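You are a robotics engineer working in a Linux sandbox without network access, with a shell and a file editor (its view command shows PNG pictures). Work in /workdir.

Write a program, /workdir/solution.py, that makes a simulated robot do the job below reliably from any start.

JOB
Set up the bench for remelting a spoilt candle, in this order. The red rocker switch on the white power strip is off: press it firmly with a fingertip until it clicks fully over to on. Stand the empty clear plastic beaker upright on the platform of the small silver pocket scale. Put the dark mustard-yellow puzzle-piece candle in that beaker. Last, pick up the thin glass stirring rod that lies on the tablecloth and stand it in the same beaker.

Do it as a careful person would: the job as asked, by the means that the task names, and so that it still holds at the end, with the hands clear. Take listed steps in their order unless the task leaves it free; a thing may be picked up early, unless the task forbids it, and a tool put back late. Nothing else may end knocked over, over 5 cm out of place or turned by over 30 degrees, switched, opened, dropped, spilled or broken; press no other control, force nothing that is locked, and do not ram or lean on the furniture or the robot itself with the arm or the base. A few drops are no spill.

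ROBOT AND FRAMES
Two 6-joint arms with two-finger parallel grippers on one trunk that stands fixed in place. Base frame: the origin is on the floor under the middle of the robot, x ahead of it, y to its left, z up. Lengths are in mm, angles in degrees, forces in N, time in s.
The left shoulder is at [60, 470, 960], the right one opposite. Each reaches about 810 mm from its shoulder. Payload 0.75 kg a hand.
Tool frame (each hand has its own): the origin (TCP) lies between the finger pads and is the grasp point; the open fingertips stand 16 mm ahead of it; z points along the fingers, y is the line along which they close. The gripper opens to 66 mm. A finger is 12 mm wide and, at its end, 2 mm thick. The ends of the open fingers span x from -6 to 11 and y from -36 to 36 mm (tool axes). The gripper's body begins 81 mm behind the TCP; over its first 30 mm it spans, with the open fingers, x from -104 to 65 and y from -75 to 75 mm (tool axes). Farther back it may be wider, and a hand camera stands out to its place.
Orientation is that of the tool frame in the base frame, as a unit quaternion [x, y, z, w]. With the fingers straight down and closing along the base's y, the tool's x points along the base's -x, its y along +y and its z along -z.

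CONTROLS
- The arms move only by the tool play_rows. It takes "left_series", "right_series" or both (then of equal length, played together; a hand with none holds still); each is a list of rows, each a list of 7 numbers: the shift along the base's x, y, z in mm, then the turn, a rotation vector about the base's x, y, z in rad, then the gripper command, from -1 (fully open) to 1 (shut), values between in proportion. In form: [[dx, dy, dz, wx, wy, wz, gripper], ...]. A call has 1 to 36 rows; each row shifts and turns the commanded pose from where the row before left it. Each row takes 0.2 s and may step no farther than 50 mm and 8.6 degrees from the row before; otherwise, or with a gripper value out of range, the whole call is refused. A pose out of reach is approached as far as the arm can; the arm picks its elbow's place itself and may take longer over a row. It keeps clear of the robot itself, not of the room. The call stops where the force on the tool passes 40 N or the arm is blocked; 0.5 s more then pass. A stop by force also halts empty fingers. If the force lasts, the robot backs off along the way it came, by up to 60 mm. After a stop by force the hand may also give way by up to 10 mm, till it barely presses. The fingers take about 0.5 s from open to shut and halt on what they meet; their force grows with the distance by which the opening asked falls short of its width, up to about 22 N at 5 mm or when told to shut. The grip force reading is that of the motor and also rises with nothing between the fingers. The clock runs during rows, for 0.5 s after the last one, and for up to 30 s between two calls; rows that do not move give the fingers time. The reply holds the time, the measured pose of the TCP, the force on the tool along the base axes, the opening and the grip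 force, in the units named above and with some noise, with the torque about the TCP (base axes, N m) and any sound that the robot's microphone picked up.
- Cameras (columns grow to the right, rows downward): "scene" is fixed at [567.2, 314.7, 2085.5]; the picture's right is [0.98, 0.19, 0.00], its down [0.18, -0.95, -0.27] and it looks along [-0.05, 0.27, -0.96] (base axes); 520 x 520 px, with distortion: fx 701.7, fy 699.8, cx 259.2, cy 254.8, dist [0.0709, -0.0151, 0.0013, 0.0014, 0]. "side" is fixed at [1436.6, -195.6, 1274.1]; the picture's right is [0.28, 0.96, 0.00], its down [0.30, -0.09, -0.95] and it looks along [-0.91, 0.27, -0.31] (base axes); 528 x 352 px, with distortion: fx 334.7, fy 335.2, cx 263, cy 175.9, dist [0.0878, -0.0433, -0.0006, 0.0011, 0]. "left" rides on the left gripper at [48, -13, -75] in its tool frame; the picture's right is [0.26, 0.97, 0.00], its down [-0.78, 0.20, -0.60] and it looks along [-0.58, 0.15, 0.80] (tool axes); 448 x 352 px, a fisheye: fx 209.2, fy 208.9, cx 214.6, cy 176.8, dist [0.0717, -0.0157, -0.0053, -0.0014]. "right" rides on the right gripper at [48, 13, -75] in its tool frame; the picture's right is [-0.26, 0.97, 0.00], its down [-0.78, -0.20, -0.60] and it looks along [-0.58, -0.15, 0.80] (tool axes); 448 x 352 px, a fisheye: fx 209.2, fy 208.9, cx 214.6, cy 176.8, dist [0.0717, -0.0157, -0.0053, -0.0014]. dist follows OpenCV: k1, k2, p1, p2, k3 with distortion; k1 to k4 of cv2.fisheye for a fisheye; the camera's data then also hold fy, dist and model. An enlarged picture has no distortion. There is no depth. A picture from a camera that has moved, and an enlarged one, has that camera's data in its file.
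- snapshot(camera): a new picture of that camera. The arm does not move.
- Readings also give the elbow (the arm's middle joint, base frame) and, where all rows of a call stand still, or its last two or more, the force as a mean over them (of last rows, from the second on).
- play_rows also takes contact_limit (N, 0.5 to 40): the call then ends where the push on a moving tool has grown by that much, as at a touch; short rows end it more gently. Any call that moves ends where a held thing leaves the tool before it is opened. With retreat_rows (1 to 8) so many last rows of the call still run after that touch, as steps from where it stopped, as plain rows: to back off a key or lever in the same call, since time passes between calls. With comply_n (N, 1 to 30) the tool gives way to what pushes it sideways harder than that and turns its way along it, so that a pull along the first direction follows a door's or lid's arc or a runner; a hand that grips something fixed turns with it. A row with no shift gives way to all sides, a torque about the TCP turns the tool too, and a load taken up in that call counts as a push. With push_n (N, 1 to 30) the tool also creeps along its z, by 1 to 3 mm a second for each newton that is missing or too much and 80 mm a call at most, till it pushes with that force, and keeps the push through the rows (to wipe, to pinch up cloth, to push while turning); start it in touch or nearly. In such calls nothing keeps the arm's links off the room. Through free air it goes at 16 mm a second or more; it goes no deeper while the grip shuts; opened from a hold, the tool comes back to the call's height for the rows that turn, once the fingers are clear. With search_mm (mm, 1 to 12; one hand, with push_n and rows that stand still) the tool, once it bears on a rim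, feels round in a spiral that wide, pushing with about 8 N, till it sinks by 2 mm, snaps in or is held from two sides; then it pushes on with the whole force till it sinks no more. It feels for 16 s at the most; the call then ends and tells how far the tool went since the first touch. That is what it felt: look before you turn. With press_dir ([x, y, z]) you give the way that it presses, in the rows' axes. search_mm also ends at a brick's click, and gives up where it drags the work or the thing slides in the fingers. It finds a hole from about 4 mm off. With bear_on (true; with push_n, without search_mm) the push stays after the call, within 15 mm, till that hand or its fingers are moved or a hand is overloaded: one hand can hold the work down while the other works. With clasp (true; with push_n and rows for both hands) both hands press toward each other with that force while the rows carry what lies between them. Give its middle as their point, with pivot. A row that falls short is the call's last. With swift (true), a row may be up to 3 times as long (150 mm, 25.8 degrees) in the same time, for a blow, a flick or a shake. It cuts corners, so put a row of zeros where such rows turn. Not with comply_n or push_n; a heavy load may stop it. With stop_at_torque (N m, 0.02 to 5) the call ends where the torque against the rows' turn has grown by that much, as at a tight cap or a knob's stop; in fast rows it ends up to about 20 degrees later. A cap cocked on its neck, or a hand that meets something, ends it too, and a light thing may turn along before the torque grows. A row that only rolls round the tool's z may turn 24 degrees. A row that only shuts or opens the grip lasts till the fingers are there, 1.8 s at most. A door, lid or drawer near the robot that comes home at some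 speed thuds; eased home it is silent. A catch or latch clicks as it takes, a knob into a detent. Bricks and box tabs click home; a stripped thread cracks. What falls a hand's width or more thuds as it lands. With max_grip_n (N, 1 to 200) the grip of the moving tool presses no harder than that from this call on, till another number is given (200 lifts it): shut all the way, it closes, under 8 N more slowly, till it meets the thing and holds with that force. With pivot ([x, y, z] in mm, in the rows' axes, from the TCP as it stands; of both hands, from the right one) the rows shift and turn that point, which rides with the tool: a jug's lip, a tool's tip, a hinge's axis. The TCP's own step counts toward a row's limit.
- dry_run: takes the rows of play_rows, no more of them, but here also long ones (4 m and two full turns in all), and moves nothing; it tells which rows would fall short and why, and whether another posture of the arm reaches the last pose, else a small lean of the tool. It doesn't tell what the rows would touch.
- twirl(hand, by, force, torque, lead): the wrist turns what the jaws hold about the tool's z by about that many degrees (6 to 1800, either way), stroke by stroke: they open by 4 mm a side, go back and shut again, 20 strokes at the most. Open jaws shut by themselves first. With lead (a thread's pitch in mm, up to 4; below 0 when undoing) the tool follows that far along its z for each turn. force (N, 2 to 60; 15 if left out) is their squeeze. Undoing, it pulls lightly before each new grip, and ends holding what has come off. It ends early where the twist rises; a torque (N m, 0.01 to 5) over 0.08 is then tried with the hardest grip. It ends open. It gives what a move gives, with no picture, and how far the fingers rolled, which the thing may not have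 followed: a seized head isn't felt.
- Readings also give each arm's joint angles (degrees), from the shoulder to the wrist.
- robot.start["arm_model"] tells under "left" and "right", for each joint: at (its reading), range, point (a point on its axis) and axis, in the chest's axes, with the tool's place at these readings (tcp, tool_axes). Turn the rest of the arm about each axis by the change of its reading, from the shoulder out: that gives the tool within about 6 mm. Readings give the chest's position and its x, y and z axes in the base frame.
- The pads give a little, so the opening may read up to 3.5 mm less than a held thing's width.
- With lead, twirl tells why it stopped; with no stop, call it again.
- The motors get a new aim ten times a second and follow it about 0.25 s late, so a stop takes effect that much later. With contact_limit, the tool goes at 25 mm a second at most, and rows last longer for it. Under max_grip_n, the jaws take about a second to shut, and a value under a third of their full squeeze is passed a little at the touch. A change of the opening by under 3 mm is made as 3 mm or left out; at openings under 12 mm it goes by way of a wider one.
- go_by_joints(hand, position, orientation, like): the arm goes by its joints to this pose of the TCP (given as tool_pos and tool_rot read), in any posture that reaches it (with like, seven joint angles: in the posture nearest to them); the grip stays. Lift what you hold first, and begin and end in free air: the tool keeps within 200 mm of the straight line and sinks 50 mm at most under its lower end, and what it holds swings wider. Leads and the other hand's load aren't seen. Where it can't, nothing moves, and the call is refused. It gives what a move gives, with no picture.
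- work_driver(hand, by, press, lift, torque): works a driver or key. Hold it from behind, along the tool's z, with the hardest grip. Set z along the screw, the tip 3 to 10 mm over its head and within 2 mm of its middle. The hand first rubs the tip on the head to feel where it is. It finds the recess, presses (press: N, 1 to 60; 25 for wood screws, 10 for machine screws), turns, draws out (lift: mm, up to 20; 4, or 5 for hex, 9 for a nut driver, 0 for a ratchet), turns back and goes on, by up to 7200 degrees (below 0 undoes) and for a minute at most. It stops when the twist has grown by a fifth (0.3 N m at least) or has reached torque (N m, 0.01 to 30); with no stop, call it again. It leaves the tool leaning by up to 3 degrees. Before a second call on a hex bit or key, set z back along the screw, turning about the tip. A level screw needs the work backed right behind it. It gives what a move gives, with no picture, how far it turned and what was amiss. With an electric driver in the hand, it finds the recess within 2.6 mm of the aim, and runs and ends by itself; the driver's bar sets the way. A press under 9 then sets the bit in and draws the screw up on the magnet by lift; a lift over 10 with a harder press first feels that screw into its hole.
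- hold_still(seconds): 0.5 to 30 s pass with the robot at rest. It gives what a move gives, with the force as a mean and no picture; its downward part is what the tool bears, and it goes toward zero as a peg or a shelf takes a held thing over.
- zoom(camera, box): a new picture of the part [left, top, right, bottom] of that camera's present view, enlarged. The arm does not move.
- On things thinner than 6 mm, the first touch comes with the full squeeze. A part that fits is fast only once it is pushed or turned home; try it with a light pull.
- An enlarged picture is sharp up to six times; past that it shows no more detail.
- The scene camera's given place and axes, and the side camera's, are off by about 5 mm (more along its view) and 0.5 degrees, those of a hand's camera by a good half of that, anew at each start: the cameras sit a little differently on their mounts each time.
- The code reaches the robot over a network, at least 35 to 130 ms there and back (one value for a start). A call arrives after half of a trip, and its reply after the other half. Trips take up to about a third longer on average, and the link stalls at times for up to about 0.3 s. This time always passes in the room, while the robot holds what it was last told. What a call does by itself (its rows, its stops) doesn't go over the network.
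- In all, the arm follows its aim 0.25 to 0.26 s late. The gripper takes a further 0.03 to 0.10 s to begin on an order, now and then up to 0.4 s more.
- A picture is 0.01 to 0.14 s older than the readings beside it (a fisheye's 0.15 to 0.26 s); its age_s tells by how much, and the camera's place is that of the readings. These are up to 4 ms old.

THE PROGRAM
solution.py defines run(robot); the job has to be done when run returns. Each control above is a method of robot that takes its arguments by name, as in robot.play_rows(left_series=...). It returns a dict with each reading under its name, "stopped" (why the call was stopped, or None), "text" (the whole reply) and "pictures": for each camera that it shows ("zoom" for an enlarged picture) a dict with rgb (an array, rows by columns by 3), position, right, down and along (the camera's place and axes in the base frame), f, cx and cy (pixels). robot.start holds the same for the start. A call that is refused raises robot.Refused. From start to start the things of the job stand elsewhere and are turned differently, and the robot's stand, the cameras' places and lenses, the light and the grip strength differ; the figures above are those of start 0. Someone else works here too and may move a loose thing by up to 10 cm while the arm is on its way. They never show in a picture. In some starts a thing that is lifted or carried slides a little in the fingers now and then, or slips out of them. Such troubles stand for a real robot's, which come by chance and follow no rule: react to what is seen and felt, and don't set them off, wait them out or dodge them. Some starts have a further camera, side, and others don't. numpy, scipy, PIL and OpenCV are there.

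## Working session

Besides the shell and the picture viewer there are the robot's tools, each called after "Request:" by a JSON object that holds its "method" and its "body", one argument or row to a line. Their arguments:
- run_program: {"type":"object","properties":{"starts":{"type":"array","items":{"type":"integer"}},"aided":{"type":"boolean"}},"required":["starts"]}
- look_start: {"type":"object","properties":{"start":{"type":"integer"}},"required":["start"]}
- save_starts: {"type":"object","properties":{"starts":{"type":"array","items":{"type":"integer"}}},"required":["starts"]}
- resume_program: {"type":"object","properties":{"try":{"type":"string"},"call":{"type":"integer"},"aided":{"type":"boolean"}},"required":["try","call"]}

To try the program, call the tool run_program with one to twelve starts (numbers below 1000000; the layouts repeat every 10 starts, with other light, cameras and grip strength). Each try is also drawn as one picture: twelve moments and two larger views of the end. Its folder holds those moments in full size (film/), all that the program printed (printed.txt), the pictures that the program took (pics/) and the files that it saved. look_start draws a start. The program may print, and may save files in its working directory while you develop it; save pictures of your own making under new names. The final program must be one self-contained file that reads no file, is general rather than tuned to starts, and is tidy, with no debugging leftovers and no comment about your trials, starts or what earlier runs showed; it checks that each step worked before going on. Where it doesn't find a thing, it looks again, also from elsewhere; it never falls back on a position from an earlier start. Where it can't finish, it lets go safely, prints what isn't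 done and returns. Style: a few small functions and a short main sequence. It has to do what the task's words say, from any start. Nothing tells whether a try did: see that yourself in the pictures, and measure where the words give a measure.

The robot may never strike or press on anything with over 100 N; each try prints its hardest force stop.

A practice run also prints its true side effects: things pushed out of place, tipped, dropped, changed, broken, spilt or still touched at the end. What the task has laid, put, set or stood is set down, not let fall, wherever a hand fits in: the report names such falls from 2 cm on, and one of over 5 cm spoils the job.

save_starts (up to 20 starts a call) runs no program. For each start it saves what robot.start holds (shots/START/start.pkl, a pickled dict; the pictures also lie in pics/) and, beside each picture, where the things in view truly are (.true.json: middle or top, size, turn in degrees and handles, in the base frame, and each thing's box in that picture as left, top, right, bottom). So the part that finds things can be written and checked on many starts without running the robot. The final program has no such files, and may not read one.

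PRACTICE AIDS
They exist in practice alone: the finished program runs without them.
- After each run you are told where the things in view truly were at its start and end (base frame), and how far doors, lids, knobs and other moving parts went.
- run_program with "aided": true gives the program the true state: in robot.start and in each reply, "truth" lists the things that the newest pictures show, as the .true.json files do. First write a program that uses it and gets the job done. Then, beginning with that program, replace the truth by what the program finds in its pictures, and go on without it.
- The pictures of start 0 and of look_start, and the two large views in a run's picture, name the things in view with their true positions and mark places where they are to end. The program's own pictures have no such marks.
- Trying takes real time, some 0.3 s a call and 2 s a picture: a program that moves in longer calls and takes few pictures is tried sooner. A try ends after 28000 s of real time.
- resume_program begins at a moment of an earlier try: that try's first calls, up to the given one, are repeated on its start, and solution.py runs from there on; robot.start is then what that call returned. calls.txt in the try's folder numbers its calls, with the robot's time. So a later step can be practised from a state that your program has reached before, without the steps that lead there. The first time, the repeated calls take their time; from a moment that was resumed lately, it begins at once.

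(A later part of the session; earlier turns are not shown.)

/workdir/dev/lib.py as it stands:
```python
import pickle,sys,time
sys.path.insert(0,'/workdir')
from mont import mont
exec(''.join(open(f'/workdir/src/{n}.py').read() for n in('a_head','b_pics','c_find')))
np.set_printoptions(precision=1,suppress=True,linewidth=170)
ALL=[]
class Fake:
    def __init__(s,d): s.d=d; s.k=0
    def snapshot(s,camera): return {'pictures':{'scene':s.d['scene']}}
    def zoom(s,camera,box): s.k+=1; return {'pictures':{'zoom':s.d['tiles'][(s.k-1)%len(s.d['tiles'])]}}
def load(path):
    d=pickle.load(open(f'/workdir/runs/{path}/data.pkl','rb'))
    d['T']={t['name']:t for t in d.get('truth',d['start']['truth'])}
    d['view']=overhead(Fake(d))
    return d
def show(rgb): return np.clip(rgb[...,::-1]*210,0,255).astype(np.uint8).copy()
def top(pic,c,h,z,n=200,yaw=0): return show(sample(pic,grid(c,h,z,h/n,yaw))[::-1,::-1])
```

```bash
cd /workdir && cat src/e_job.py
```

```text
# ---------------------------------------------------------------- the bench

Kind = namedtuple("Kind", "name finder middle size hover press room", defaults=(None,) * 3)
SWITCH = Kind("switch", find_switch, 0, 70)
SCALE = Kind("scale", find_scale, 0, 110)
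BEAKER = Kind("beaker", find_beaker, 60, 90, hover=32, press=0, room=52)
CANDLE = Kind("candle", find_candle, 20, 60, hover=36, press=0, room=42)
ROD = Kind("rod", find_rod, 0, 110, hover=20, press=8, room=85)

# A way to move a thing. The grasp is reckoned from the thing's place, the goal from that of its target.
Way = namedtuple("Way", "take_cost put_cost arm grasp width goal")
Load = namedtuple("Load", "kind origin arm grasp goal")


class Bench:
    """The robot's arms, the map of the cloth, the view from above and what is being carried."""

    def __init__(self, robot):
        self.robot, self.arms = robot, [Arm(robot, "left"), Arm(robot, "right")]
        self.load, self.seen, self.doubts, self.presses, self.clicked = None, {}, [], [], False
        self.survey()
        self.cloth, self.first_view, self.view_before_rod = Cloth(self.view), self.view, None

    def survey(self):
        """Clears the view and looks at the table from above."""
        for arm in self.arms:
            arm.park()
        self.view = overhead(self.robot)
        if SCALE in self.seen:
            self.seen[SCALE] = find_scale(self.view, self.seen[SCALE].at, 130) or self.seen[SCALE]

    def platform(self):
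        """The middle of the scale's platform, as last seen."""
        return (self.seen.get(SCALE) or self.find(SCALE)).at

    def obstacles(self):
        """The beaker on the scale and the scale's keys, as the tops and radii of upright cylinders."""
        platform = self.platform()
        return [(platform + BEAKER_HEIGHT * UP, RIM_RADIUS), (platform + 52 * heading(self.seen[SCALE].yaw), 30)]

    def changes(self, earlier):
        """The view from above, white where it is as it was."""
        return dict(self.view, rgb=self.view["rgb"] - earlier["rgb"] + 1)

    def views(self, last):
        """Pictures and areas to search: round the last sighting, all the table, afresh, then from the hands."""
        if last:
            yield self.view, last.at, 130
        yield self.view, self.cloth.centre, 550
        self.survey()
        yield self.view, self.cloth.centre, 550
        for arm, swing in product(self.arms, (60, 35, 10, -15)):
            yaw = -swing * np.sign(arm.shoulder[1])
            under = level(arm.shoulder + 470 * heading(yaw), TABLE)
            if self.cloth.pattern_near(under) >= 4:
                arm.travel(Pose(level(under, TRAVEL + 40), pointing(yaw)), TRAVEL + 40)
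                pic = arm.look(self.cloth)
                arm.park()
                if arm.located:
                    yield pic, under, 250

    def find(self, kind):
        for pic, near, reach in self.views(self.seen.get(kind)):
            if kind is ROD:
                line = find_line(self.cloth.cut_out(pic), near, reach)
                thing = line and find_rod(pic, line.at, 45)
            else:
                thing = kind.finder(pic, near, reach)
            log("find", kind.name, thing)
            if thing:
                self.seen[kind] = thing
                return thing
        raise Trouble(f"the {kind.name} is not to be seen")

    def sight(self, arm, kind, thing):
        """The thing as the hand's camera shows it, or None if it isn't where it was."""
        pic = arm.closer(arm.look(self.cloth), thing.at + kind.middle * UP, kind.size)
        seen = kind.finder(pic, thing.at, 30)
        log("sight", kind.name, seen, "was", thing.at, thing.yaw, "located", arm.located)
        if seen is None or seen.fallen != thing.fallen or abs(wrap(2 * (seen.yaw - thing.yaw))) > 40:
            return None
        shift, along = seen.at - thing.at, heading(thing.yaw)
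        if kind is ROD:  # its ends show only from above
            shift = shift - shift @ along * along
        return thing._replace(at=thing.at + shift) if np.linalg.norm(shift) < 14 else None

    def confirm(self, arm, kind, thing):
        """As sight, but a thing that was missed here before and then found here again counts as seen."""
        seen = self.sight(arm, kind, thing)
        if seen is None and all(apart(thing.at, doubt) > 6 for doubt in self.doubts):
            self.doubts.append(thing.at)
            raise Trouble(f"the {kind.name} is no longer seen where it was")
        return seen or thing

    def ready(self, arm):
        """Measures the arm's fingers and its joints' errors over the cloth, if that is still to do."""
        best = max(self.cloth.leaves, key=lambda leaf: self.cloth.pattern_near(leaf)
                   - max(apart(leaf, arm.shoulder) - 560, 0) / 20)
        for swing, roll in ((0, 0), (3, 25), (-3, -25), (7, 0), (-7, 0), (0, 50)):
            if not (arm.measured and arm.fixes):
                yaw = bearing(best - arm.shoulder) + swing
                spot = arm.shoulder + np.clip(apart(best, arm.shoulder) - 90, 350, 500) * heading(yaw)
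                arm.opening = OPEN
                arm.travel(Pose(level(spot, TRAVEL), pointing(yaw + roll)))
                arm.measure_fingers()
                arm.look(self.cloth)
        if not (arm.measured and arm.fixes):
            raise Trouble(f"the {arm.side} camera doesn't make out the fingers and the cloth")

    def hover(self, arm, pose, height, travel=TRAVEL):
        """Takes the fingertips to that height over the pose, with a look on the way at where they are."""
        arm.travel(raised(pose, height + 40), travel)
        arm.look(self.cloth)
        arm.go(raised(pose, height + 8), step=20)
        arm.settle(raised(pose, height), 1.5, 6, 8)

    def pick(self, kind, thing, way):
        arm = way.arm
        self.ready(arm)
        arm.opening = way.width + 21
        self.hover(arm, shifted(way.grasp, thing.at), kind.hover)
        thing = self.confirm(arm, kind, thing)
        pose = shifted(way.grasp, thing.at)
        if arm.lower(raised(pose, 4)) > 5 or np.linalg.norm(arm.settle(pose)) > 10:
            raise Trouble(f"the fingers don't get to the {kind.name}")
        if kind.press:
            arm.nudge(-kind.press * UP)
        arm.grip(0)
        if not arm.holding or abs(arm.width - way.width) > 4:
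            self.release(arm)
            raise Trouble(f"the fingers missed the {kind.name}")
        grasp, goal = way.grasp, way.goal
        if kind is BEAKER:
            grasp = Pose(arm.tip - thing.at, grasp.rot)
            goal = Pose(goal.rot @ grasp.rot.T @ grasp.tip, goal.rot)
        self.load = Load(kind, thing.at, arm, grasp, goal)
        arm.rise(35)

    def release(self, arm):
        self.load = None
        arm.grip(min(arm.width + 32, OPEN))
        arm.rise(45)

    def set_down(self, pose):
        """Carries the load low over the table and lowers it, by this pose of the fingers, till it stands."""
        arm = self.load.arm
        self.hover(arm, pose, 20, pose.tip[2] + 60)
        arm.look(self.cloth)
        arm.settle(raised(pose, 12), 1, 6, 4, 3)
        if arm.lower(raised(pose, -3)) > 22:
            raise Trouble(f"the {self.load.kind.name} doesn't get down to its place")
        self.release(arm)

    def put_back(self):
        if self.load and self.load.arm.holding:
            self.set_down(shifted(self.load.grasp, self.load.origin))
        self.load = None

    def hand_on(self, kind, thing, giver, taker):
        """Moves the thing to a free place and turns it, so that the taker's grasp becomes easy."""
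        spots = [spot for spot in self.cloth.free_spots(self.view, kind.room) if apart(spot, thing.at) < 280]

        def cost(end):
            return apart(end[0], thing.at) / 20 + sum(way.arm.strain(shifted(way.grasp, *end), self.obstacles())
                                                      for way in (giver, taker))

        end = min(product(spots, range(0, 360, 15)), key=cost, default=None)
        log("relay", end, end and cost(end))
        if end and cost(end) < 100:
            self.pick(kind, thing, giver)
            self.set_down(shifted(self.load.grasp, end[0] + (kind is ROD) * ROD_RADIUS * UP, end[1]))
            raise Trouble(f"the {kind.name} had to be brought within better reach")

    def take(self, kind, find_ways, thing=None):
        """Gets the thing into a hand, by a grasp that also suits its goal."""
        if self.load and self.load.kind is kind and self.load.arm.holding:
            return self.load
        self.put_back()
        thing = thing or self.find(kind)
        ways = list(find_ways(self, thing))
        best = min(ways, key=lambda way: way.take_cost + way.put_cost)
        giver, taker = min(ways, key=lambda way: way.take_cost), min(ways, key=lambda way: way.put_cost)
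        log("way", kind.name, best.take_cost, best.put_cost, best.arm.side, best.arm.angles(shifted(best.grasp, thing.at)), best.grasp.tip, "goal", best.goal.tip, "giver", giver.take_cost, giver.arm.side, "taker", taker.put_cost, taker.arm.side)
        if best.take_cost + best.put_cost > giver.take_cost + taker.put_cost + 80:
            self.hand_on(kind, thing, giver, taker)
        self.pick(kind, thing, best)
        return self.load


def easiest(arm, pose, at):
    """The strain and the pose, turned about the place to whichever side suits the arm."""
    outward = bearing(at - arm.shoulder)
    strain, spin = min((arm.strain(shifted(pose, at, outward + spin)) + abs(spin) / 10, spin) for spin in range(-30, 31, 10))
    return strain, shifted(pose, 0, outward + spin)


# ---------------------------------------------------------------- the switch

def rocker_touch(yaw, side, tilt):
    """The fingertips' lower corner on one end of the rocker, the hand leaning away from the sockets."""
    return shifted(Pose(np.array([5, -8 * side, 1.5 + 5.3 * np.sin(np.radians(tilt))]), pointing(0, tilt)), 0, yaw)


def switch_is_on(bench):
    """Whether it has clicked under the finger, or its lamp has lit up."""
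    change = bench.changes(bench.first_view)
    return bench.clicked or any(sample(change, grid(at, 4, ROCKER_TOP)).mean() > 1.25 for at in bench.presses)


def press_switch(bench):
    """Presses the rocker's raised end until it clicks; if that has done nothing twice, its other end."""
    switch, side = bench.find(SWITCH), -1 if len(bench.presses) % 3 == 2 else 1
    touches = {tilt: rocker_touch(switch.yaw, side, tilt) for tilt in range(10, 45, 5)}
    arm, tilt = min(product(bench.arms, touches),
                    key=lambda way: way[0].strain(shifted(touches[way[1]], switch.at)) + abs(way[1] - 15) / 3)
    bench.ready(arm)
    arm.opening = 0
    bench.hover(arm, shifted(touches[tilt], switch.at), 20, TRAVEL + 20)
    switch = bench.confirm(arm, SWITCH, switch)
    arm.settle(raised(shifted(touches[tilt], switch.at), 12))
    bench.presses.append(switch.at)
    bench.cloth.leave_out(switch.at + 45 * heading(switch.yaw), 85)  # the strip's sides look like the rod
    for depth in [12] + [5] * 10:
        stopped = arm.nudge(-depth * UP)
        bench.clicked = "heard: click" in arm.reply["text"]
        if stopped or bench.clicked:
            break
    arm.nudge(-4 * UP)
    arm.rise(40)


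# ---------------------------------------------------------------- the beaker

def wall_pinch(tilt, side):
    """One finger inside and one outside the beaker's wall, leant so that the beaker will hang upright."""
    depth = 22 - tilt / 6
    tip = np.array([0.45 * depth * np.tan(np.radians(tilt)), side * WALL_RADIUS, BEAKER_HEIGHT - depth])
    return Pose(tip, pointing(0, tilt, -7 * side))


def beaker_ways(bench, beaker):
    for arm, tilt, side in product(bench.arms, range(0, 46, 5), (-1, 1)):
        take_cost, grasp = easiest(arm, wall_pinch(tilt, side), beaker.at)
        put_cost, goal = easiest(arm, wall_pinch(tilt, side), bench.platform())
        yield Way(take_cost + (tilt / 13) ** 2, put_cost + (tilt / 13) ** 2, arm, grasp, 6, goal)


def beaker_on_scale(bench):
    """The beaker, if the view from above shows it on the platform."""
    seen = find_beaker(bench.changes(bench.first_view), bench.platform(), 50)
    log("on scale", seen, bench.platform())
    return seen


def beaker_is_placed(bench):
    beaker = beaker_on_scale(bench)
    return beaker and apart(beaker.at, bench.platform()) < (18 if candle_is_in(bench) else 10)


def move_beaker(bench):
    load = bench.take(BEAKER, beaker_ways, beaker_on_scale(bench))
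    bench.set_down(shifted(load.goal, bench.platform()))


# ---------------------------------------------------------------- the candle

def face_pinch(yaw, tilt, lean):
    """The fingers on both faces of the standing candle, half way down it, so that a slide doesn't lose it."""
    rot = pointing(yaw, tilt, lean)
    return Pose(CANDLE_HEIGHT * (0.75 * UP - 0.25 * rot[:, 2] / rot[2, 2]), rot)


def edge_pinch(knob_yaw, side, tilt):
    """The fingertips on a knob of the fallen candle and on the edge across from it."""
    height = 3 + 5.3 * abs(np.sin(np.radians(tilt)))
    return Pose(4.5 * heading(knob_yaw) + height * UP, pointing(knob_yaw + 90 * side, tilt))


@cache
def candle_release(tilt, width, offsets):
    """The deepest pose in the beaker, at one of these offsets from its middle, where the fingers clear its wall."""
    fingers = np.array([(x * (5.3 + 0.33 * d), width / 2 + 3.5 + 0.46 * d, -d)
                        for d in range(61) for x in (-1, 1)]) @ pointing(0, tilt).T
    depth, ahead = max((depth, ahead) for depth, ahead in product(range(46), offsets)
                       if np.hypot(fingers[:, 0] + ahead, fingers[:, 1])[fingers[:, 2] < depth].max(initial=0) < WALL_RADIUS)
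    return Pose(np.array([ahead, 0, BEAKER_HEIGHT - depth]), pointing(0, tilt))


def standing_ways(bench, candle):
    for arm, tilt, half_turn in product(bench.arms, range(-10, 41, 5), (0, 180)):
        ahead = round(face_pinch(0, tilt, 0).tip[0] - 4.5 * heading(half_turn)[0])
        release = candle_release(tilt, CANDLE_THICKNESS, range(ahead - 2, ahead + 2))
        put_cost, goal = easiest(arm, release, bench.platform())
        for lean, more in product(range(-16, 17, 4), (-10, -5, 0, 5, 10)):
            grasp = face_pinch(candle.yaw + half_turn, tilt + more, lean)
            take_cost = arm.strain(shifted(grasp, candle.at), bench.obstacles()) + (lean / 3) ** 2 + (more / 3) ** 2
            yield Way(take_cost, put_cost + 1.5 * (goal.tip[2] - 50), arm, grasp, CANDLE_THICKNESS, goal)


def fallen_ways(bench, candle):
    for arm, last_tilt in product(bench.arms, range(0, 41, 5)):
        put_cost, goal = easiest(arm, candle_release(last_tilt, CANDLE_HEIGHT, range(3)), bench.platform())
        for knob, side, tilt in product((0, 90), (-1, 1), range(-30, 31, 5)):
            grasp = edge_pinch(candle.yaw + knob, side, tilt)
            take_cost = arm.strain(shifted(grasp, candle.at), bench.obstacles(), OPEN) + (tilt / 8) ** 2
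            yield Way(take_cost, put_cost + 1.5 * (goal.tip[2] - 70), arm, grasp, CANDLE_HEIGHT, goal)


def candle_ways(bench, candle):
    return fallen_ways(bench, candle) if candle.fallen else standing_ways(bench, candle)


def candle_patch(bench, beaker):
    """Places in the beaker, and which of them have newly taken the candle's colour as seen from above."""
    points = grid(beaker.at, 45, PLATFORM + CANDLE_HEIGHT / 2)
    now, before = (mustard(sample(view, points)) for view in (bench.view, bench.first_view))
    return points, cv2.morphologyEx(np.uint8(now - before > 0.6), cv2.MORPH_OPEN, disc(3)) > 0


def candle_is_in(bench):
    beaker = beaker_on_scale(bench)
    if beaker is None:
        return False
    points, patch = candle_patch(bench, beaker)
    log("patch", patch.sum(), patch.any() and points[patch].mean(0) - beaker.at)
    return patch.sum() > 250 and apart(points[patch].mean(0), beaker.at) < 22


def move_candle(bench):
    """Lets the candle go as deep in the beaker as the fingers fit."""
    beaker = beaker_on_scale(bench)
    _, _, arm, grasp, goal = bench.take(CANDLE, candle_ways)
    height = BEAKER_HEIGHT + 48 - goal.tip[2]
    bench.hover(arm, shifted(goal, beaker.at), height)
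    goal = shifted(goal, bench.confirm(arm, BEAKER, beaker).at)
    arm.settle(raised(goal, height - 4), 1.5, 6, 8)
    if arm.lower(goal) > grasp.tip[2] + 4:
        raise Trouble("the candle doesn't get past the beaker's rim")
    arm.grip(arm.width + 6)
    arm.rise(50)


# ---------------------------------------------------------------- the rod

ROD_BELOW = 122.0


def rod_pinch(yaw, end, tilt):
    """The fingertips' lower corner just over the cloth by the rod's top. Its foot lies toward end * heading(yaw)."""
    height = 5.3 * np.sin(np.radians(tilt)) + 2 - ROD_RADIUS
    return Pose(end * (ROD_LENGTH / 2 - ROD_BELOW + 3) * heading(yaw) + height * UP, pointing(yaw, end * tilt))


def rod_stand(foot, yaw, end, tilt, slant):
    """The hand's pose when the rod's foot is there and the rod slants by that much."""
    return Pose(foot - ROD_BELOW * pointing(yaw, end * slant)[:, 2], pointing(yaw, end * (tilt + slant - 90)))


def rod_foot(from_candle, scale, run):
    """The gap and the place on the beaker's floor where a slanting rod keeps farthest from candle, wall and rim,
    and from the platform's edge, over which it would tip the beaker."""
    feet = grid(np.zeros(3), 26, 3, 2).reshape(-1, 3)
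    gaps = [BASE_RADIUS - 1 - np.hypot(*feet.T[:2]), WALL_RADIUS - np.hypot(*(feet + 88 * run).T[:2]),
            PLATFORM_WIDTH / 2 - abs((feet - scale.at) @ turn("z", scale.yaw)).max(1)]
    gaps += [ndimage.map_coordinates(from_candle, (feet + height * run).T[:2] + 45, order=1) - 1 for height in (0, 40)]
    gaps = np.min(gaps, 0)
    return gaps.max() - ROD_RADIUS, feet[gaps.argmax()]


def rod_ways(bench, rod):
    beaker = beaker_on_scale(bench)
    from_candle = ndimage.distance_transform_edt(~candle_patch(bench, beaker)[1])
    obstacles, scale = bench.obstacles(), bench.seen[SCALE]._replace(at=bench.platform() - beaker.at)
    for arm, end, swing, slant in product(bench.arms, (-1, 1), range(-30, 31, 10), (6, 12)):
        last_yaw = bearing(beaker.at - arm.shoulder) + swing + 180 * (end == 1)
        gap, foot = rod_foot(from_candle, scale, -end * np.tan(np.radians(slant)) * heading(last_yaw))
        for yaw, tilt in product((rod.yaw, rod.yaw + 180), (10, 15, 20)):
            grasp, goal = rod_pinch(yaw, end, tilt), rod_stand(foot, last_yaw, end, tilt, slant)
            first, last = shifted(grasp, rod.at), shifted(goal, beaker.at)
            a, b = arm.angles(first), arm.angles(last)
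            path = [Pose(first.tip + k * (last.tip - first.tip) + 100 * UP, pointing(*(a + k * (b - a)))) for k in (0.4, 0.7)]
            take_cost = arm.strain(first, obstacles) + (tilt / 10) ** 2 + abs(b - a)[0] / 40
            take_cost += sum(arm.strain(pose, obstacles, 5) for pose in path)
            put_cost = arm.strain(last, obstacles, 5) + arm.strain(raised(last, 100), obstacles, 5) - 2 * gap
            yield Way(take_cost, put_cost, arm, grasp, 2 * ROD_RADIUS, goal)


def rod_is_in(bench):
    beaker = bench.view_before_rod and beaker_on_scale(bench)
    log("standing", beaker and standing_rod(bench.changes(bench.view_before_rod), beaker.at))
    return beaker and standing_rod(bench.changes(bench.view_before_rod), beaker.at) > 0.2


def move_rod(bench):
    """Lowers the rod's foot to the beaker's floor, without pressing; if it is held up, again a little aside."""
    bench.view_before_rod = bench.view_before_rod or bench.view
    beaker = beaker_on_scale(bench)
    bench.cloth.leave_out(beaker.at, 60)
    _, _, arm, grasp, goal = bench.take(ROD, rod_ways)
    foot = goal.tip - ROD_BELOW * goal.rot @ grasp.rot.T @ unit(level(grasp.tip, 0))
    arm.travel(raised(shifted(goal, beaker.at), BEAKER_HEIGHT + 40), TRAVEL + 40)
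    for outward in (0, 6, -6, 10):
        stand = shifted(goal, beaker.at + outward * unit(level(foot, 0)))
        arm.settle(raised(stand, BEAKER_HEIGHT + 30), 2, 10, 15)
        if arm.lower(raised(stand, 8)) < 18:
            arm.grip(22)
            arm.go(Pose(arm.tip - 60 * goal.rot[:, 2] + 15 * UP, goal.rot), step=15)
            arm.go(raised(Pose(arm.tip, arm.rot), 80))
            return
    arm.park()
    bench.put_back()
    raise Trouble("the rod doesn't get down to the beaker's floor")


# ---------------------------------------------------------------- the job

STEPS = [("switch on the power strip", press_switch, switch_is_on),
         ("stand the beaker on the scale", move_beaker, beaker_is_placed),
         ("put the candle in the beaker", move_candle, candle_is_in),
         ("stand the rod in the beaker", move_rod, rod_is_in)]
TRIES = 6


def attempt(action, bench):
    try:
        return action(bench)
    except (Trouble, bench.robot.Refused) as trouble:
        print(trouble)
        log("TROUBLE", trouble)
        return None


def run(robot):
    bench, tried = Bench(robot), []
    while step := next((step for step in STEPS if not attempt(step[2], bench)), None):
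        if tried.count(step) == TRIES:
            attempt(Bench.put_back, bench)
            attempt(Bench.survey, bench)
            print("Not done:", "; ".join(name for name, _, is_done in STEPS if not attempt(is_done, bench)))
            return
        tried.append(step)
        log("STEP", step[0])
        attempt(step[1], bench)
        attempt(Bench.survey, bench)
    print("Done.")
```

```bash
cd /workdir && cat build.sh dev/wrap.py dev/cache.py dev/replay.py t29.py t40.py; ls runs | tail -40
```

```text
#!/bin/bash
cd /workdir; cat src/a_head.py src/b_pics.py src/c_find.py src/d_arm.py src/e_job.py dev/wrap.py > solution.py; python3 -m py_compile solution.py


# ---- dev wrapper
import pickle, traceback
np.set_printoptions(precision=1, suppress=True, linewidth=200, legacy="1.25")
_L = open("log.txt", "w")
_REC = []
_EST = {}
def log(*a):
    print(*[round(float(x), 2) if isinstance(x, (float, np.floating)) else x for x in a], file=_L, flush=True)
class _Proxy:
    def __init__(s, robot):
        s._r = robot; s.start = robot.start; s.Refused = robot.Refused
    def __getattr__(s, name):
        def call(**k):
            r = getattr(s._r, name)(**k)
            _REC.append((name, k, r))
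            return r
        return call
_play = Arm.play
def _lplay(s, aims, rests=0):
    r = _play(s, aims, rests)
    t = s.reply["text"]
    _EST[len(_REC)] = dict(tip=s.tip, rot=s.rot, side=s.side, width=s.width)
    snd = [l for l in t.splitlines() if "sound" in l.lower() or "heard" in l.lower()]
    log(f"  #{len(_REC)} t={s.reply['time']:.0f} {s.side[0]} n={len(aims)} tip", s.tip, "lag", s.reading.tip - s.aim.tip, "ang", s.angles(Pose(s.tip, s.rot)), "F", s.force, "w", s.width, r or "", *snd)
    return r
Arm.play = _lplay
_look = Arm.look
def _llook(s, cloth):
    before = s.tip.copy(), s.rot.copy()
    p = _look(s, cloth)
    _REC.append(("look", dict(tip=s.tip, rot=s.rot, side=s.side, error=s.error), {k: v for k, v in p.items() if k != "rgb"}))
    log(f"  look #{len(_REC)} sure={s.located} jump", s.tip - before[0], np.degrees(rotvec(s.rot @ before[1].T)), "tip", s.tip, "q", s.reply[s.side + "_joint angles"])
    return p
Arm.look = _llook
_run = run
def run(robot):
    try:
        _run(_Proxy(robot))
    except Exception:
        log(traceback.format_exc()); print(traceback.format_exc()[-600:])
    finally:
        pickle.dump(dict(start=robot.start, rec=_REC, est=_EST), open("rec.pkl", "wb"))
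exec(open('/workdir/dev/rec.py').read().replace("__name__=='__main__'","False"))
import os
def cviews(run):
    p=f'/tmp/v_{run}.pkl'
    if not os.path.exists(p): pickle.dump(views(rec(run)),open(p,'wb'))
    return pickle.load(open(p,'rb'))
import sys,pickle,resource,time,cProfile,pstats,os
run=sys.argv[1]; src=open(sys.argv[2] if len(sys.argv)>2 else f'/workdir/runs/{run}/solution.py').read().split('# ---- dev wrapper')[0]
R=pickle.load(open(f'/workdir/runs/{run}/rec.pkl','rb')); rec=[r for r in R['rec'] if r[0]!='look']
rss=lambda: resource.getrusage(0).ru_maxrss//1024
last=[0]
def log(*a):
    if rss()>last[0]+15: last[0]=rss(); print('peak',last[0],'at',a[:2])
g={'log':log}; print('rec',rss()); exec(src,g); print('imports',rss())
class Fake:
    start=R['start']; i=0
    class Refused(Exception): pass
    def __getattr__(s,n):
        def call(**k):
            name,_,r=rec[s.i]; s.i+=1; assert name==n,(s.i,name,n); return r
        return call
p=cProfile.Profile()
try: p.runcall(g['run'],Fake())
except AssertionError as e: print('diverged',e)
print('end',rss()); pstats.Stats(p).sort_stats('cumtime').print_stats('<string>',16)
exec(open('/workdir/dev/cache.py').read())
def log(*a): print('   ',*[round(float(x),1) if isinstance(x,(float,np.floating)) else x for x in a])
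exec(open('src/d_arm.py').read()); exec(open('src/e_job.py').read())
class R: pass
rng=np.random.default_rng(1)
N=int(sys.argv[1])
for s in range(20,30):
    d=load(f'008_start{s}'); r=R(); r.start=d['start']
    b=Bench.__new__(Bench); b.arms=[Arm(r,'left'),Arm(r,'right')]; b.view=b.first_view=d['view']; b.cloth=Cloth(b.view); b.seen={}; b.load=None
    b.pick=lambda *a: (_ for _ in ()).throw(Trouble('pick'))
    _l=log; log=lambda *a:None
    sc=b.find(SCALE); things={k:b.find(k) for k in (BEAKER,CANDLE,ROD)}; log=_l
    beaker_on_scale=lambda b: sc
    def candle_patch(b,bk):
        p=grid(bk.at,45,0); q=(p-bk.at)@turn('z',bearing(bk.at-b.arms[0].shoulder)); return p,(abs(q[...,0])<24)&(abs(q[...,1])<11)
    print(s)
    for k,w in ((BEAKER,beaker_ways),(CANDLE,candle_ways),(ROD,rod_ways)):
        for n in range(N+1):
            th=things[k]
            if N:
                if n==0: continue
                th=th._replace(at=th.at+rng.uniform(40,100)*heading(rng.uniform(0,360)),yaw=th.yaw+rng.uniform(-30,30))
                if th.at[0]<250: continue
            t=time.time()
            try: b.take(k,w,th)
            except Trouble: pass
            if not N: print('       ',round(time.time()-t,1),'s')
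exec(open('/workdir/dev/cache.py').read())
runs=['015_start0','015_start1','015_start5','015_start6','015_start8']+[f'016_start{k}' for k in (32,33,34,35,36,37)]+[f'018_start{k}' for k in (40,41,43,48,49)]+[f'019_start{k}' for k in (50,52,54,55,56,57)]
ims=[]
for run in runs:
    V=cviews(run); cl=Cloth(V[0][1]); sw=find_switch(V[0][1],cl.centre,550); sc=find_scale(V[0][1],cl.centre,550)
    raw=lambda v: sweep(v, cl.centre, 550, TABLE + ROD_RADIUS, rate_line, range(0, 180, 3), 2)
    cl.leave_out(sw.at+45*heading(sw.yaw),85); cl.leave_out(sc.at,60)
    r=raw(cl.cut_out(V[0][1])); extra=raw(cl.cut_out(V[4][1])).score if run in('018_start49','016_start33','019_start52') else 0
    if run[-2:] in('t0','40','50','43','35','t5'): ims.append(top(cl.cut_out(V[0][1]),cl.centre,500,760,200))
    cl.leave_out(r.at,60); b=raw(cl.cut_out(V[0][1]))
    c=find_candle(V[0][1],cl.centre,550); T=V[0][2]; off=sw.at-T['power strip switch']['centre']; tc=T['puzzle piece candle']
    other=fit_candle(V[0][1],c.at,range(0,360,5),True).score
    print(run,'rod',round(r.score,2),(r.at-off-T['glass stirring rod']['centre'])[:2],'moved',round(extra,2),'false',round(b.score,2),(b.at-sw.at)[:2],b.yaw,'| candle',round(c.score,2),c.fallen,round(other,2),(c.at-off-tc['centre'])[:2],wrap(c.yaw-tc['yaw']),flush=True)
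mont(ims,'pics/a.png',3,400)
V=cviews('019_start56'); c=find_candle(V[3][1],Cloth(V[0][1]).centre,550); print(c, fit_candle(V[3][1],c.at,range(0,360,5),False))
for l in looks(rec('019_start56')):
    if l[2] is not None and l[0]>130: print(l[0],find_candle(l[2],c.at,30))
016_start34
016_start35
016_start36
016_start37
016_start38
016_start39
017_start40
017_start41
017_start43
017_start48
017_start49
018_start40
018_start41
018_start43
018_start48
018_start49
019_start50
019_start52
019_start54
019_start55
019_start56
019_start57
020_start50
020_start56
020_start61
020_start62
020_start63
020_start66
021_start62
021_start63
021_start70
021_start71
021_start76
021_start78
022_start80
022_start81
022_start83
022_start86
022_start87
022_start89
```

```bash
cd /workdir && cat dev/rec.py; cat dev/common.py 2>/dev/null | head -60; ls dev; cat runs/022_start80/log.txt | head -40; ls runs/022_start80 runs/022_start80/pics | head -60
```

```text
exec(open('/workdir/dev/lib.py').read())
import glob
def rec(run): return pickle.load(open(glob.glob(f'/workdir/runs/{run}/rec.pkl')[0],'rb'))
def pics(R,a=0,b=9999,scene=False):
    out=[]
    for i,(n,k,r) in enumerate(R['rec']):
        if a<=i+1<=b and n in('snapshot','zoom') and (scene or k['camera']!='scene'):
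            im=list(r['pictures'].values())[0]['rgb'][...,::-1].copy(); cv2.putText(im,str(i+1),(3,16),0,0.6,(0,255,255),2); out.append(im)
    return out
NAMES={'b':'plastic beaker','c':'puzzle piece candle','r':'glass stirring rod','s':'pocket scale','w':'power strip switch'}
def truth(R,keys,a=0,b=9999):
    last={}
    for i,(n,k,r) in enumerate(R['rec']):
        if a<=i+1<=b and isinstance(r,dict):
            for t in r.get('truth',[]):
                for key in keys:
                    if t['name']==NAMES[key]:
                        s=f"{key} {[int(x) for x in t['centre']]} yaw {t.get('yaw')} tilt {t.get('tilt')} z {t.get('foot_top_z')}"
                        if last.get(key)!=s: print(i+1,s)
                        last[key]=s
if __name__=='__main__':
    R=rec(sys.argv[1]); a,b=int(sys.argv[2]),int(sys.argv[3])
    if int(sys.argv[4]): mont(pics(R,a,b),'/workdir/pics/a.png',int(sys.argv[4]),int(sys.argv[5]))
    if len(sys.argv)>6: truth(R,sys.argv[6],a,b)
class FakeRec:
    def __init__(s,R,i): s.R=R; s.i=i
    def snapshot(s,camera): s.i+=1; return s.R['rec'][s.i-1][2]
    def zoom(s,camera,box): s.i+=1; return s.R['rec'][s.i-1][2]
def views(R):
    "[(index, stitched view, truth dict)]"
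    out=[]
    for i,(n,k,r) in enumerate(R['rec']):
        if n=='snapshot' and k['camera']=='scene':
            out.append((i,overhead(FakeRec(R,i)),{t['name']:t for t in r.get('truth',[])}))
    return out
def looks(R):
    "[(index, located wide pic, zoom pic or None, truth, look record)]"
    out=[]
    for i,(n,k,r) in enumerate(R['rec']):
        if n=='look':
            raw=list(R['rec'][i-1][2]['pictures'].values())[0]; pic=dict(r,rgb=balanced(raw)['rgb']); z=None
            if i+1<len(R['rec']) and R['rec'][i+1][0]=='zoom' and R['rec'][i+1][1]['camera']!='scene':
                zr=R['rec'][i+1][2]['pictures']['zoom']; spin=axes(pic)@axes(raw).T
                z=placed(balanced(zr),pic['position'],spin@axes(zr))
            out.append((i+1,pic,z,{t['name']:t for t in R['rec'][i-1][2].get('truth',[])},k))
    return out
base.py
cache.py
data.py
e_job_draft015.py
hooks.py
inhand.py
kin.py
lib.py
rec.py
replay.py
vis.py
wrap.py
  #1 t=2 l n=6 tip [ 240.4  451.8 1095.4] lag [0.5 0.6 0.4] ang [ 0.  -0.5 -0.1] F [ 9.8 -2.5  9.5] w 65.9 
  #2 t=4 r n=7 tip [ 242.  -453.2 1097. ] lag [ 1.9 -2.   2. ] ang [0.1 0.3 0.1] F [10.6 -0.9  5.7] w 65.9 
STEP switch on the power strip
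find switch None
find switch None
  #23 t=13 l n=11 tip [518.6 386.5 978.9] lag [-4.2 -1.7 -6.1] ang [-9.5 -0.2 -0.4] F [-18.9   3.   -5.9] w 65.9 
  look #25 sure=True jump [ 9.2  2.9 -1.9] [ 3.1  0.3 -1.8] tip [527.7 389.4 977. ] q [10.2, 22.5, 0.0, 71.3, 0.4, 86.4, 0.5]
  #26 t=16 l n=12 tip [ 243.2  454.6 1101.1] lag [ 2.5 -0.6  1.3] ang [ 0.7 -0.3 -0.1] F [ 9.3 -2.8  5.1] w 65.9 
find switch None
TROUBLE the switch is not to be seen
STEP switch on the power strip
find switch None
find switch None
  #47 t=24 l n=11 tip [517.1 385.2 978.4] lag [-4.9  0.8 -1.4] ang [-10.7  -0.   -0.1] F [-19.7   3.2  -6.8] w 65.9 
  look #49 sure=True jump [ 0.1 -0.2 -0.3] [ 0.  -0.2 -0. ] tip [517.1 385.  978.1] q [9.6, 19.5, 0.0, 75.6, 3.2, 84.1, 0.4]
  #50 t=28 l n=11 tip [ 242.3  455.1 1100.6] lag [ 1.7 -0.   0.3] ang [ 0.7 -0.4 -0.2] F [ 8.6 -1.4  6.5] w 65.9 
find switch None
TROUBLE the switch is not to be seen
STEP switch on the power strip
find switch None
find switch None
  #71 t=36 l n=11 tip [519.3 385.  976.4] lag [-2.8  0.6 -3.3] ang [-10.7   0.1  -0.1] F [-18.9   3.7  -6.1] w 65.9 
  look #73 sure=True jump [ 0.   0.2 -0.4] [0. 0. 0.] tip [519.3 385.2 976. ] q [9.6, 20.0, 0.0, 75.2, 3.2, 84.0, 0.4]
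  #74 t=39 l n=11 tip [ 244.2  453.5 1102.3] lag [ 3.4 -1.5  1.9] ang [ 1.  -0.3 -0.3] F [ 9.8 -1.3  7.1] w 65.9 
find switch None
TROUBLE the switch is not to be seen
STEP switch on the power strip
find switch None
find switch None
  #95 t=48 l n=11 tip [517.6 384.5 974.6] lag [-4.3  0.1 -5. ] ang [-10.4  -0.1  -0.2] F [-16.9   3.9  -4.2] w 65.9 
  look #97 sure=True jump [0.  0.2 0. ] [-0.  0. -0.] tip [517.6 384.6 974.6] q [9.6, 19.9, 0.0, 75.7, 3.3, 83.8, 0.7]
  #98 t=51 l n=11 tip [ 244.7  454.  1103. ] lag [ 4.  -0.9  2.5] ang [ 0.6 -0.4 -0.5] F [ 8.8 -1.8  4.9] w 65.9 
find switch None
TROUBLE the switch is not to be seen
STEP switch on the power strip
find switch None
find switch None
  #119 t=59 l n=11 tip [520.6 383.5 974.4] lag [-1.4 -0.8 -5.2] ang [-10.7  -0.   -0.2] F [-19.6   3.5  -6.6] w 65.9 
  look #121 sure=True jump [-0.3 -0.2  0.1] [-0. -0.  0.] tip [520.3 383.3 974.5] q [9.7, 20.5, 0.0, 74.8, 3.2, 84.1, 0.6]
  #122 t=62 l n=11 tip [ 244.4  455.9 1105. ] lag [3.6 0.9 4.6] ang [ 1.1  0.  -0.5] F [ 9.3 -1.2  6.5] w 65.9 
runs/022_start80:
calls.txt
film
film.png
log.txt
pics
printed.txt
rec.pkl
solution.py

runs/022_start80/pics:
000_left.json
000_left.png
000_right.json
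000_right.png
000_scene.json
000_scene.png
000_side.json
000_side.png
003_scene.json
003_scene.png
004_zoom.json
004_zoom.png
005_zoom.json
005_zoom.png
006_zoom.json
006_zoom.png
007_zoom.json
007_zoom.png
008_zoom.json
008_zoom.png
009_zoom.json
009_zoom.png
010_zoom.json
010_zoom.png
011_zoom.json
011_zoom.png
012_zoom.json
012_zoom.png
013_scene.json
013_scene.png
014_zoom.json
014_zoom.png
015_zoom.json
015_zoom.png
016_zoom.json
016_zoom.png
017_zoom.json
017_zoom.png
018_zoom.json
018_zoom.png
019_zoom.json
019_zoom.png
020_zoom.json
020_zoom.png
021_zoom.json
021_zoom.png
022_zoom.json
022_zoom.png
025_left.json
```

```bash
cd /workdir && cut -c1-230 runs/022_start81/log.txt | grep -v "look #" | sed -n 1,400p | grep -n -i -E "TROUBLE|STEP|force|way|relay|sight|find" | head -80
```

```text
3:STEP switch on the power strip
4:find switch Thing(at=array([512.7, 254.4, 793. ]), yaw=360.0, score=0.6479452805942656, fallen=False)
14:sight switch Thing(at=array([513.2, 254.4, 793. ]), yaw=0.0, score=0.6204549917824284, fallen=False) was [512.7 254.4 793. ] 360.0 located True
25:find scale Thing(at=array([498.2,  11.4, 777. ], dtype=float32), yaw=180, score=0.8989511728286743, fallen=False)
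27:STEP stand the beaker on the scale
29:find beaker Thing(at=array([ 391.2, -114.6,  760. ], dtype=float32), yaw=0, score=0.395342, fallen=False)
30:relay (array([332.2,  34.4, 760. ], dtype=float32), 75) 9.61
38:sight beaker Thing(at=array([ 392.2, -114.6,  760. ], dtype=float32), yaw=0, score=0.5182818, fallen=False) was [ 391.2 -114.6  760. ] 0 located True
64:TROUBLE the beaker had to be brought within better reach
67:STEP stand the beaker on the scale
69:find beaker None
70:find beaker Thing(at=array([332.2,  39.4, 760. ], dtype=float32), yaw=0, score=0.40834025, fallen=False)
71:way beaker 3.94 5.92 left [-57.7  25.   -7. ] [30.3 14.7 73.2] goal [22.9 24.8 73.2] giver 0.1 left taker 5.52 left
75:sight beaker Thing(at=array([332.2,  39.4, 760. ], dtype=float32), yaw=0, score=0.3808926, fallen=False) was [332.2  39.4 760. ] 0 located True
104:STEP put the candle in the beaker
106:find candle Thing(at=array([ 302.3, -122.4,  760. ]), yaw=56, score=0.9387269, fallen=False)
107:relay (array([372.2, -65.6, 760. ], dtype=float32), 75) 5.76
111:sight candle Thing(at=array([ 303.1, -121.1,  760. ]), yaw=60, score=0.91487306, fallen=False) was [ 302.3 -122.4  760. ] 56 located True
131:TROUBLE the candle had to be brought within better reach
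138:STEP put the candle in the beaker
140:find candle Thing(at=array([373.4, -66.1, 760. ]), yaw=130, score=0.90796065, fallen=False)
141:way candle 0.23 28.96 left [-50.  30.   0.] [ 4.1 -4.9 22. ] goal [ 8.3 -8.7 69. ] giver 0.18 left taker 28.96 left
145:sight candle Thing(at=array([372.3, -64.4, 760. ]), yaw=134, score=0.85559946, fallen=False) was [373.4 -66.1 760. ] 130 located True
162:sight beaker Thing(at=array([500.1,   8.4, 777. ], dtype=float32), yaw=0, score=0.40109092, fallen=False) was [500.1   9.4 777. ] 0 located True
185:STEP stand the rod in the beaker
187:find rod Thing(at=array([267.2, -29.6, 762.5], dtype=float32), yaw=-0.5, score=0.9100589156150818, fallen=False)
189:relay (array([ 312.2, -125.6,  760. ], dtype=float32), 285) 45.34
197:sight rod Thing(at=array([264.2, -28.6, 762.5], dtype=float32), yaw=0.0, score=0.77231764793396, fallen=False) was [267.2 -29.6 762.5] -0.5 located True
217:TROUBLE the rod had to be brought within better reach
226:STEP stand the rod in the beaker
228:find rod Thing(at=array([ 313.2, -128. ,  762.5], dtype=float32), yaw=103.0, score=0.5461594462394714, fallen=False)
230:way rod 3.5 -12.12 right [103. -10.   0.] [-8.8 38.   0.4] goal [ 16.8  20.4 124.3] giver 3.38 right taker -15.78 left
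234:sight rod Thing(at=array([ 309.8, -126.9,  762.5], dtype=float32), yaw=105.5, score=0.4415144622325897, fallen=False) was [ 313.2 -128.   762.5] 103.0 located True
244:  #314 t=305 r n=0 tip [304.1 -88.8 761.3] lag [0. 0. 0.] ang [103.4  -9.6  -0. ] F [ 5.4 10.2  0.6] w 16.3 stopped in row 1 (right hand): the force on the tool passed its limit at 40 N (the readings are from after the stop); the 
247:TROUBLE the fingers missed the rod
256:STEP stand the rod in the beaker
258:find rod Thing(at=array([ 314.9, -122.5,  762.5], dtype=float32), yaw=104.0, score=0.5777853727340698, fallen=False)
260:way rod 3.54 -12.12 right [104. -10.   0.] [-9.4 37.8  0.4] goal [ 16.8  20.4 124.3] giver 3.42 right taker -15.78 left
264:sight rod Thing(at=array([ 311.9, -124.1,  762.5], dtype=float32), yaw=104.0, score=0.47955653071403503, fallen=False) was [ 314.9 -122.5  762.5] 104.0 located False
```

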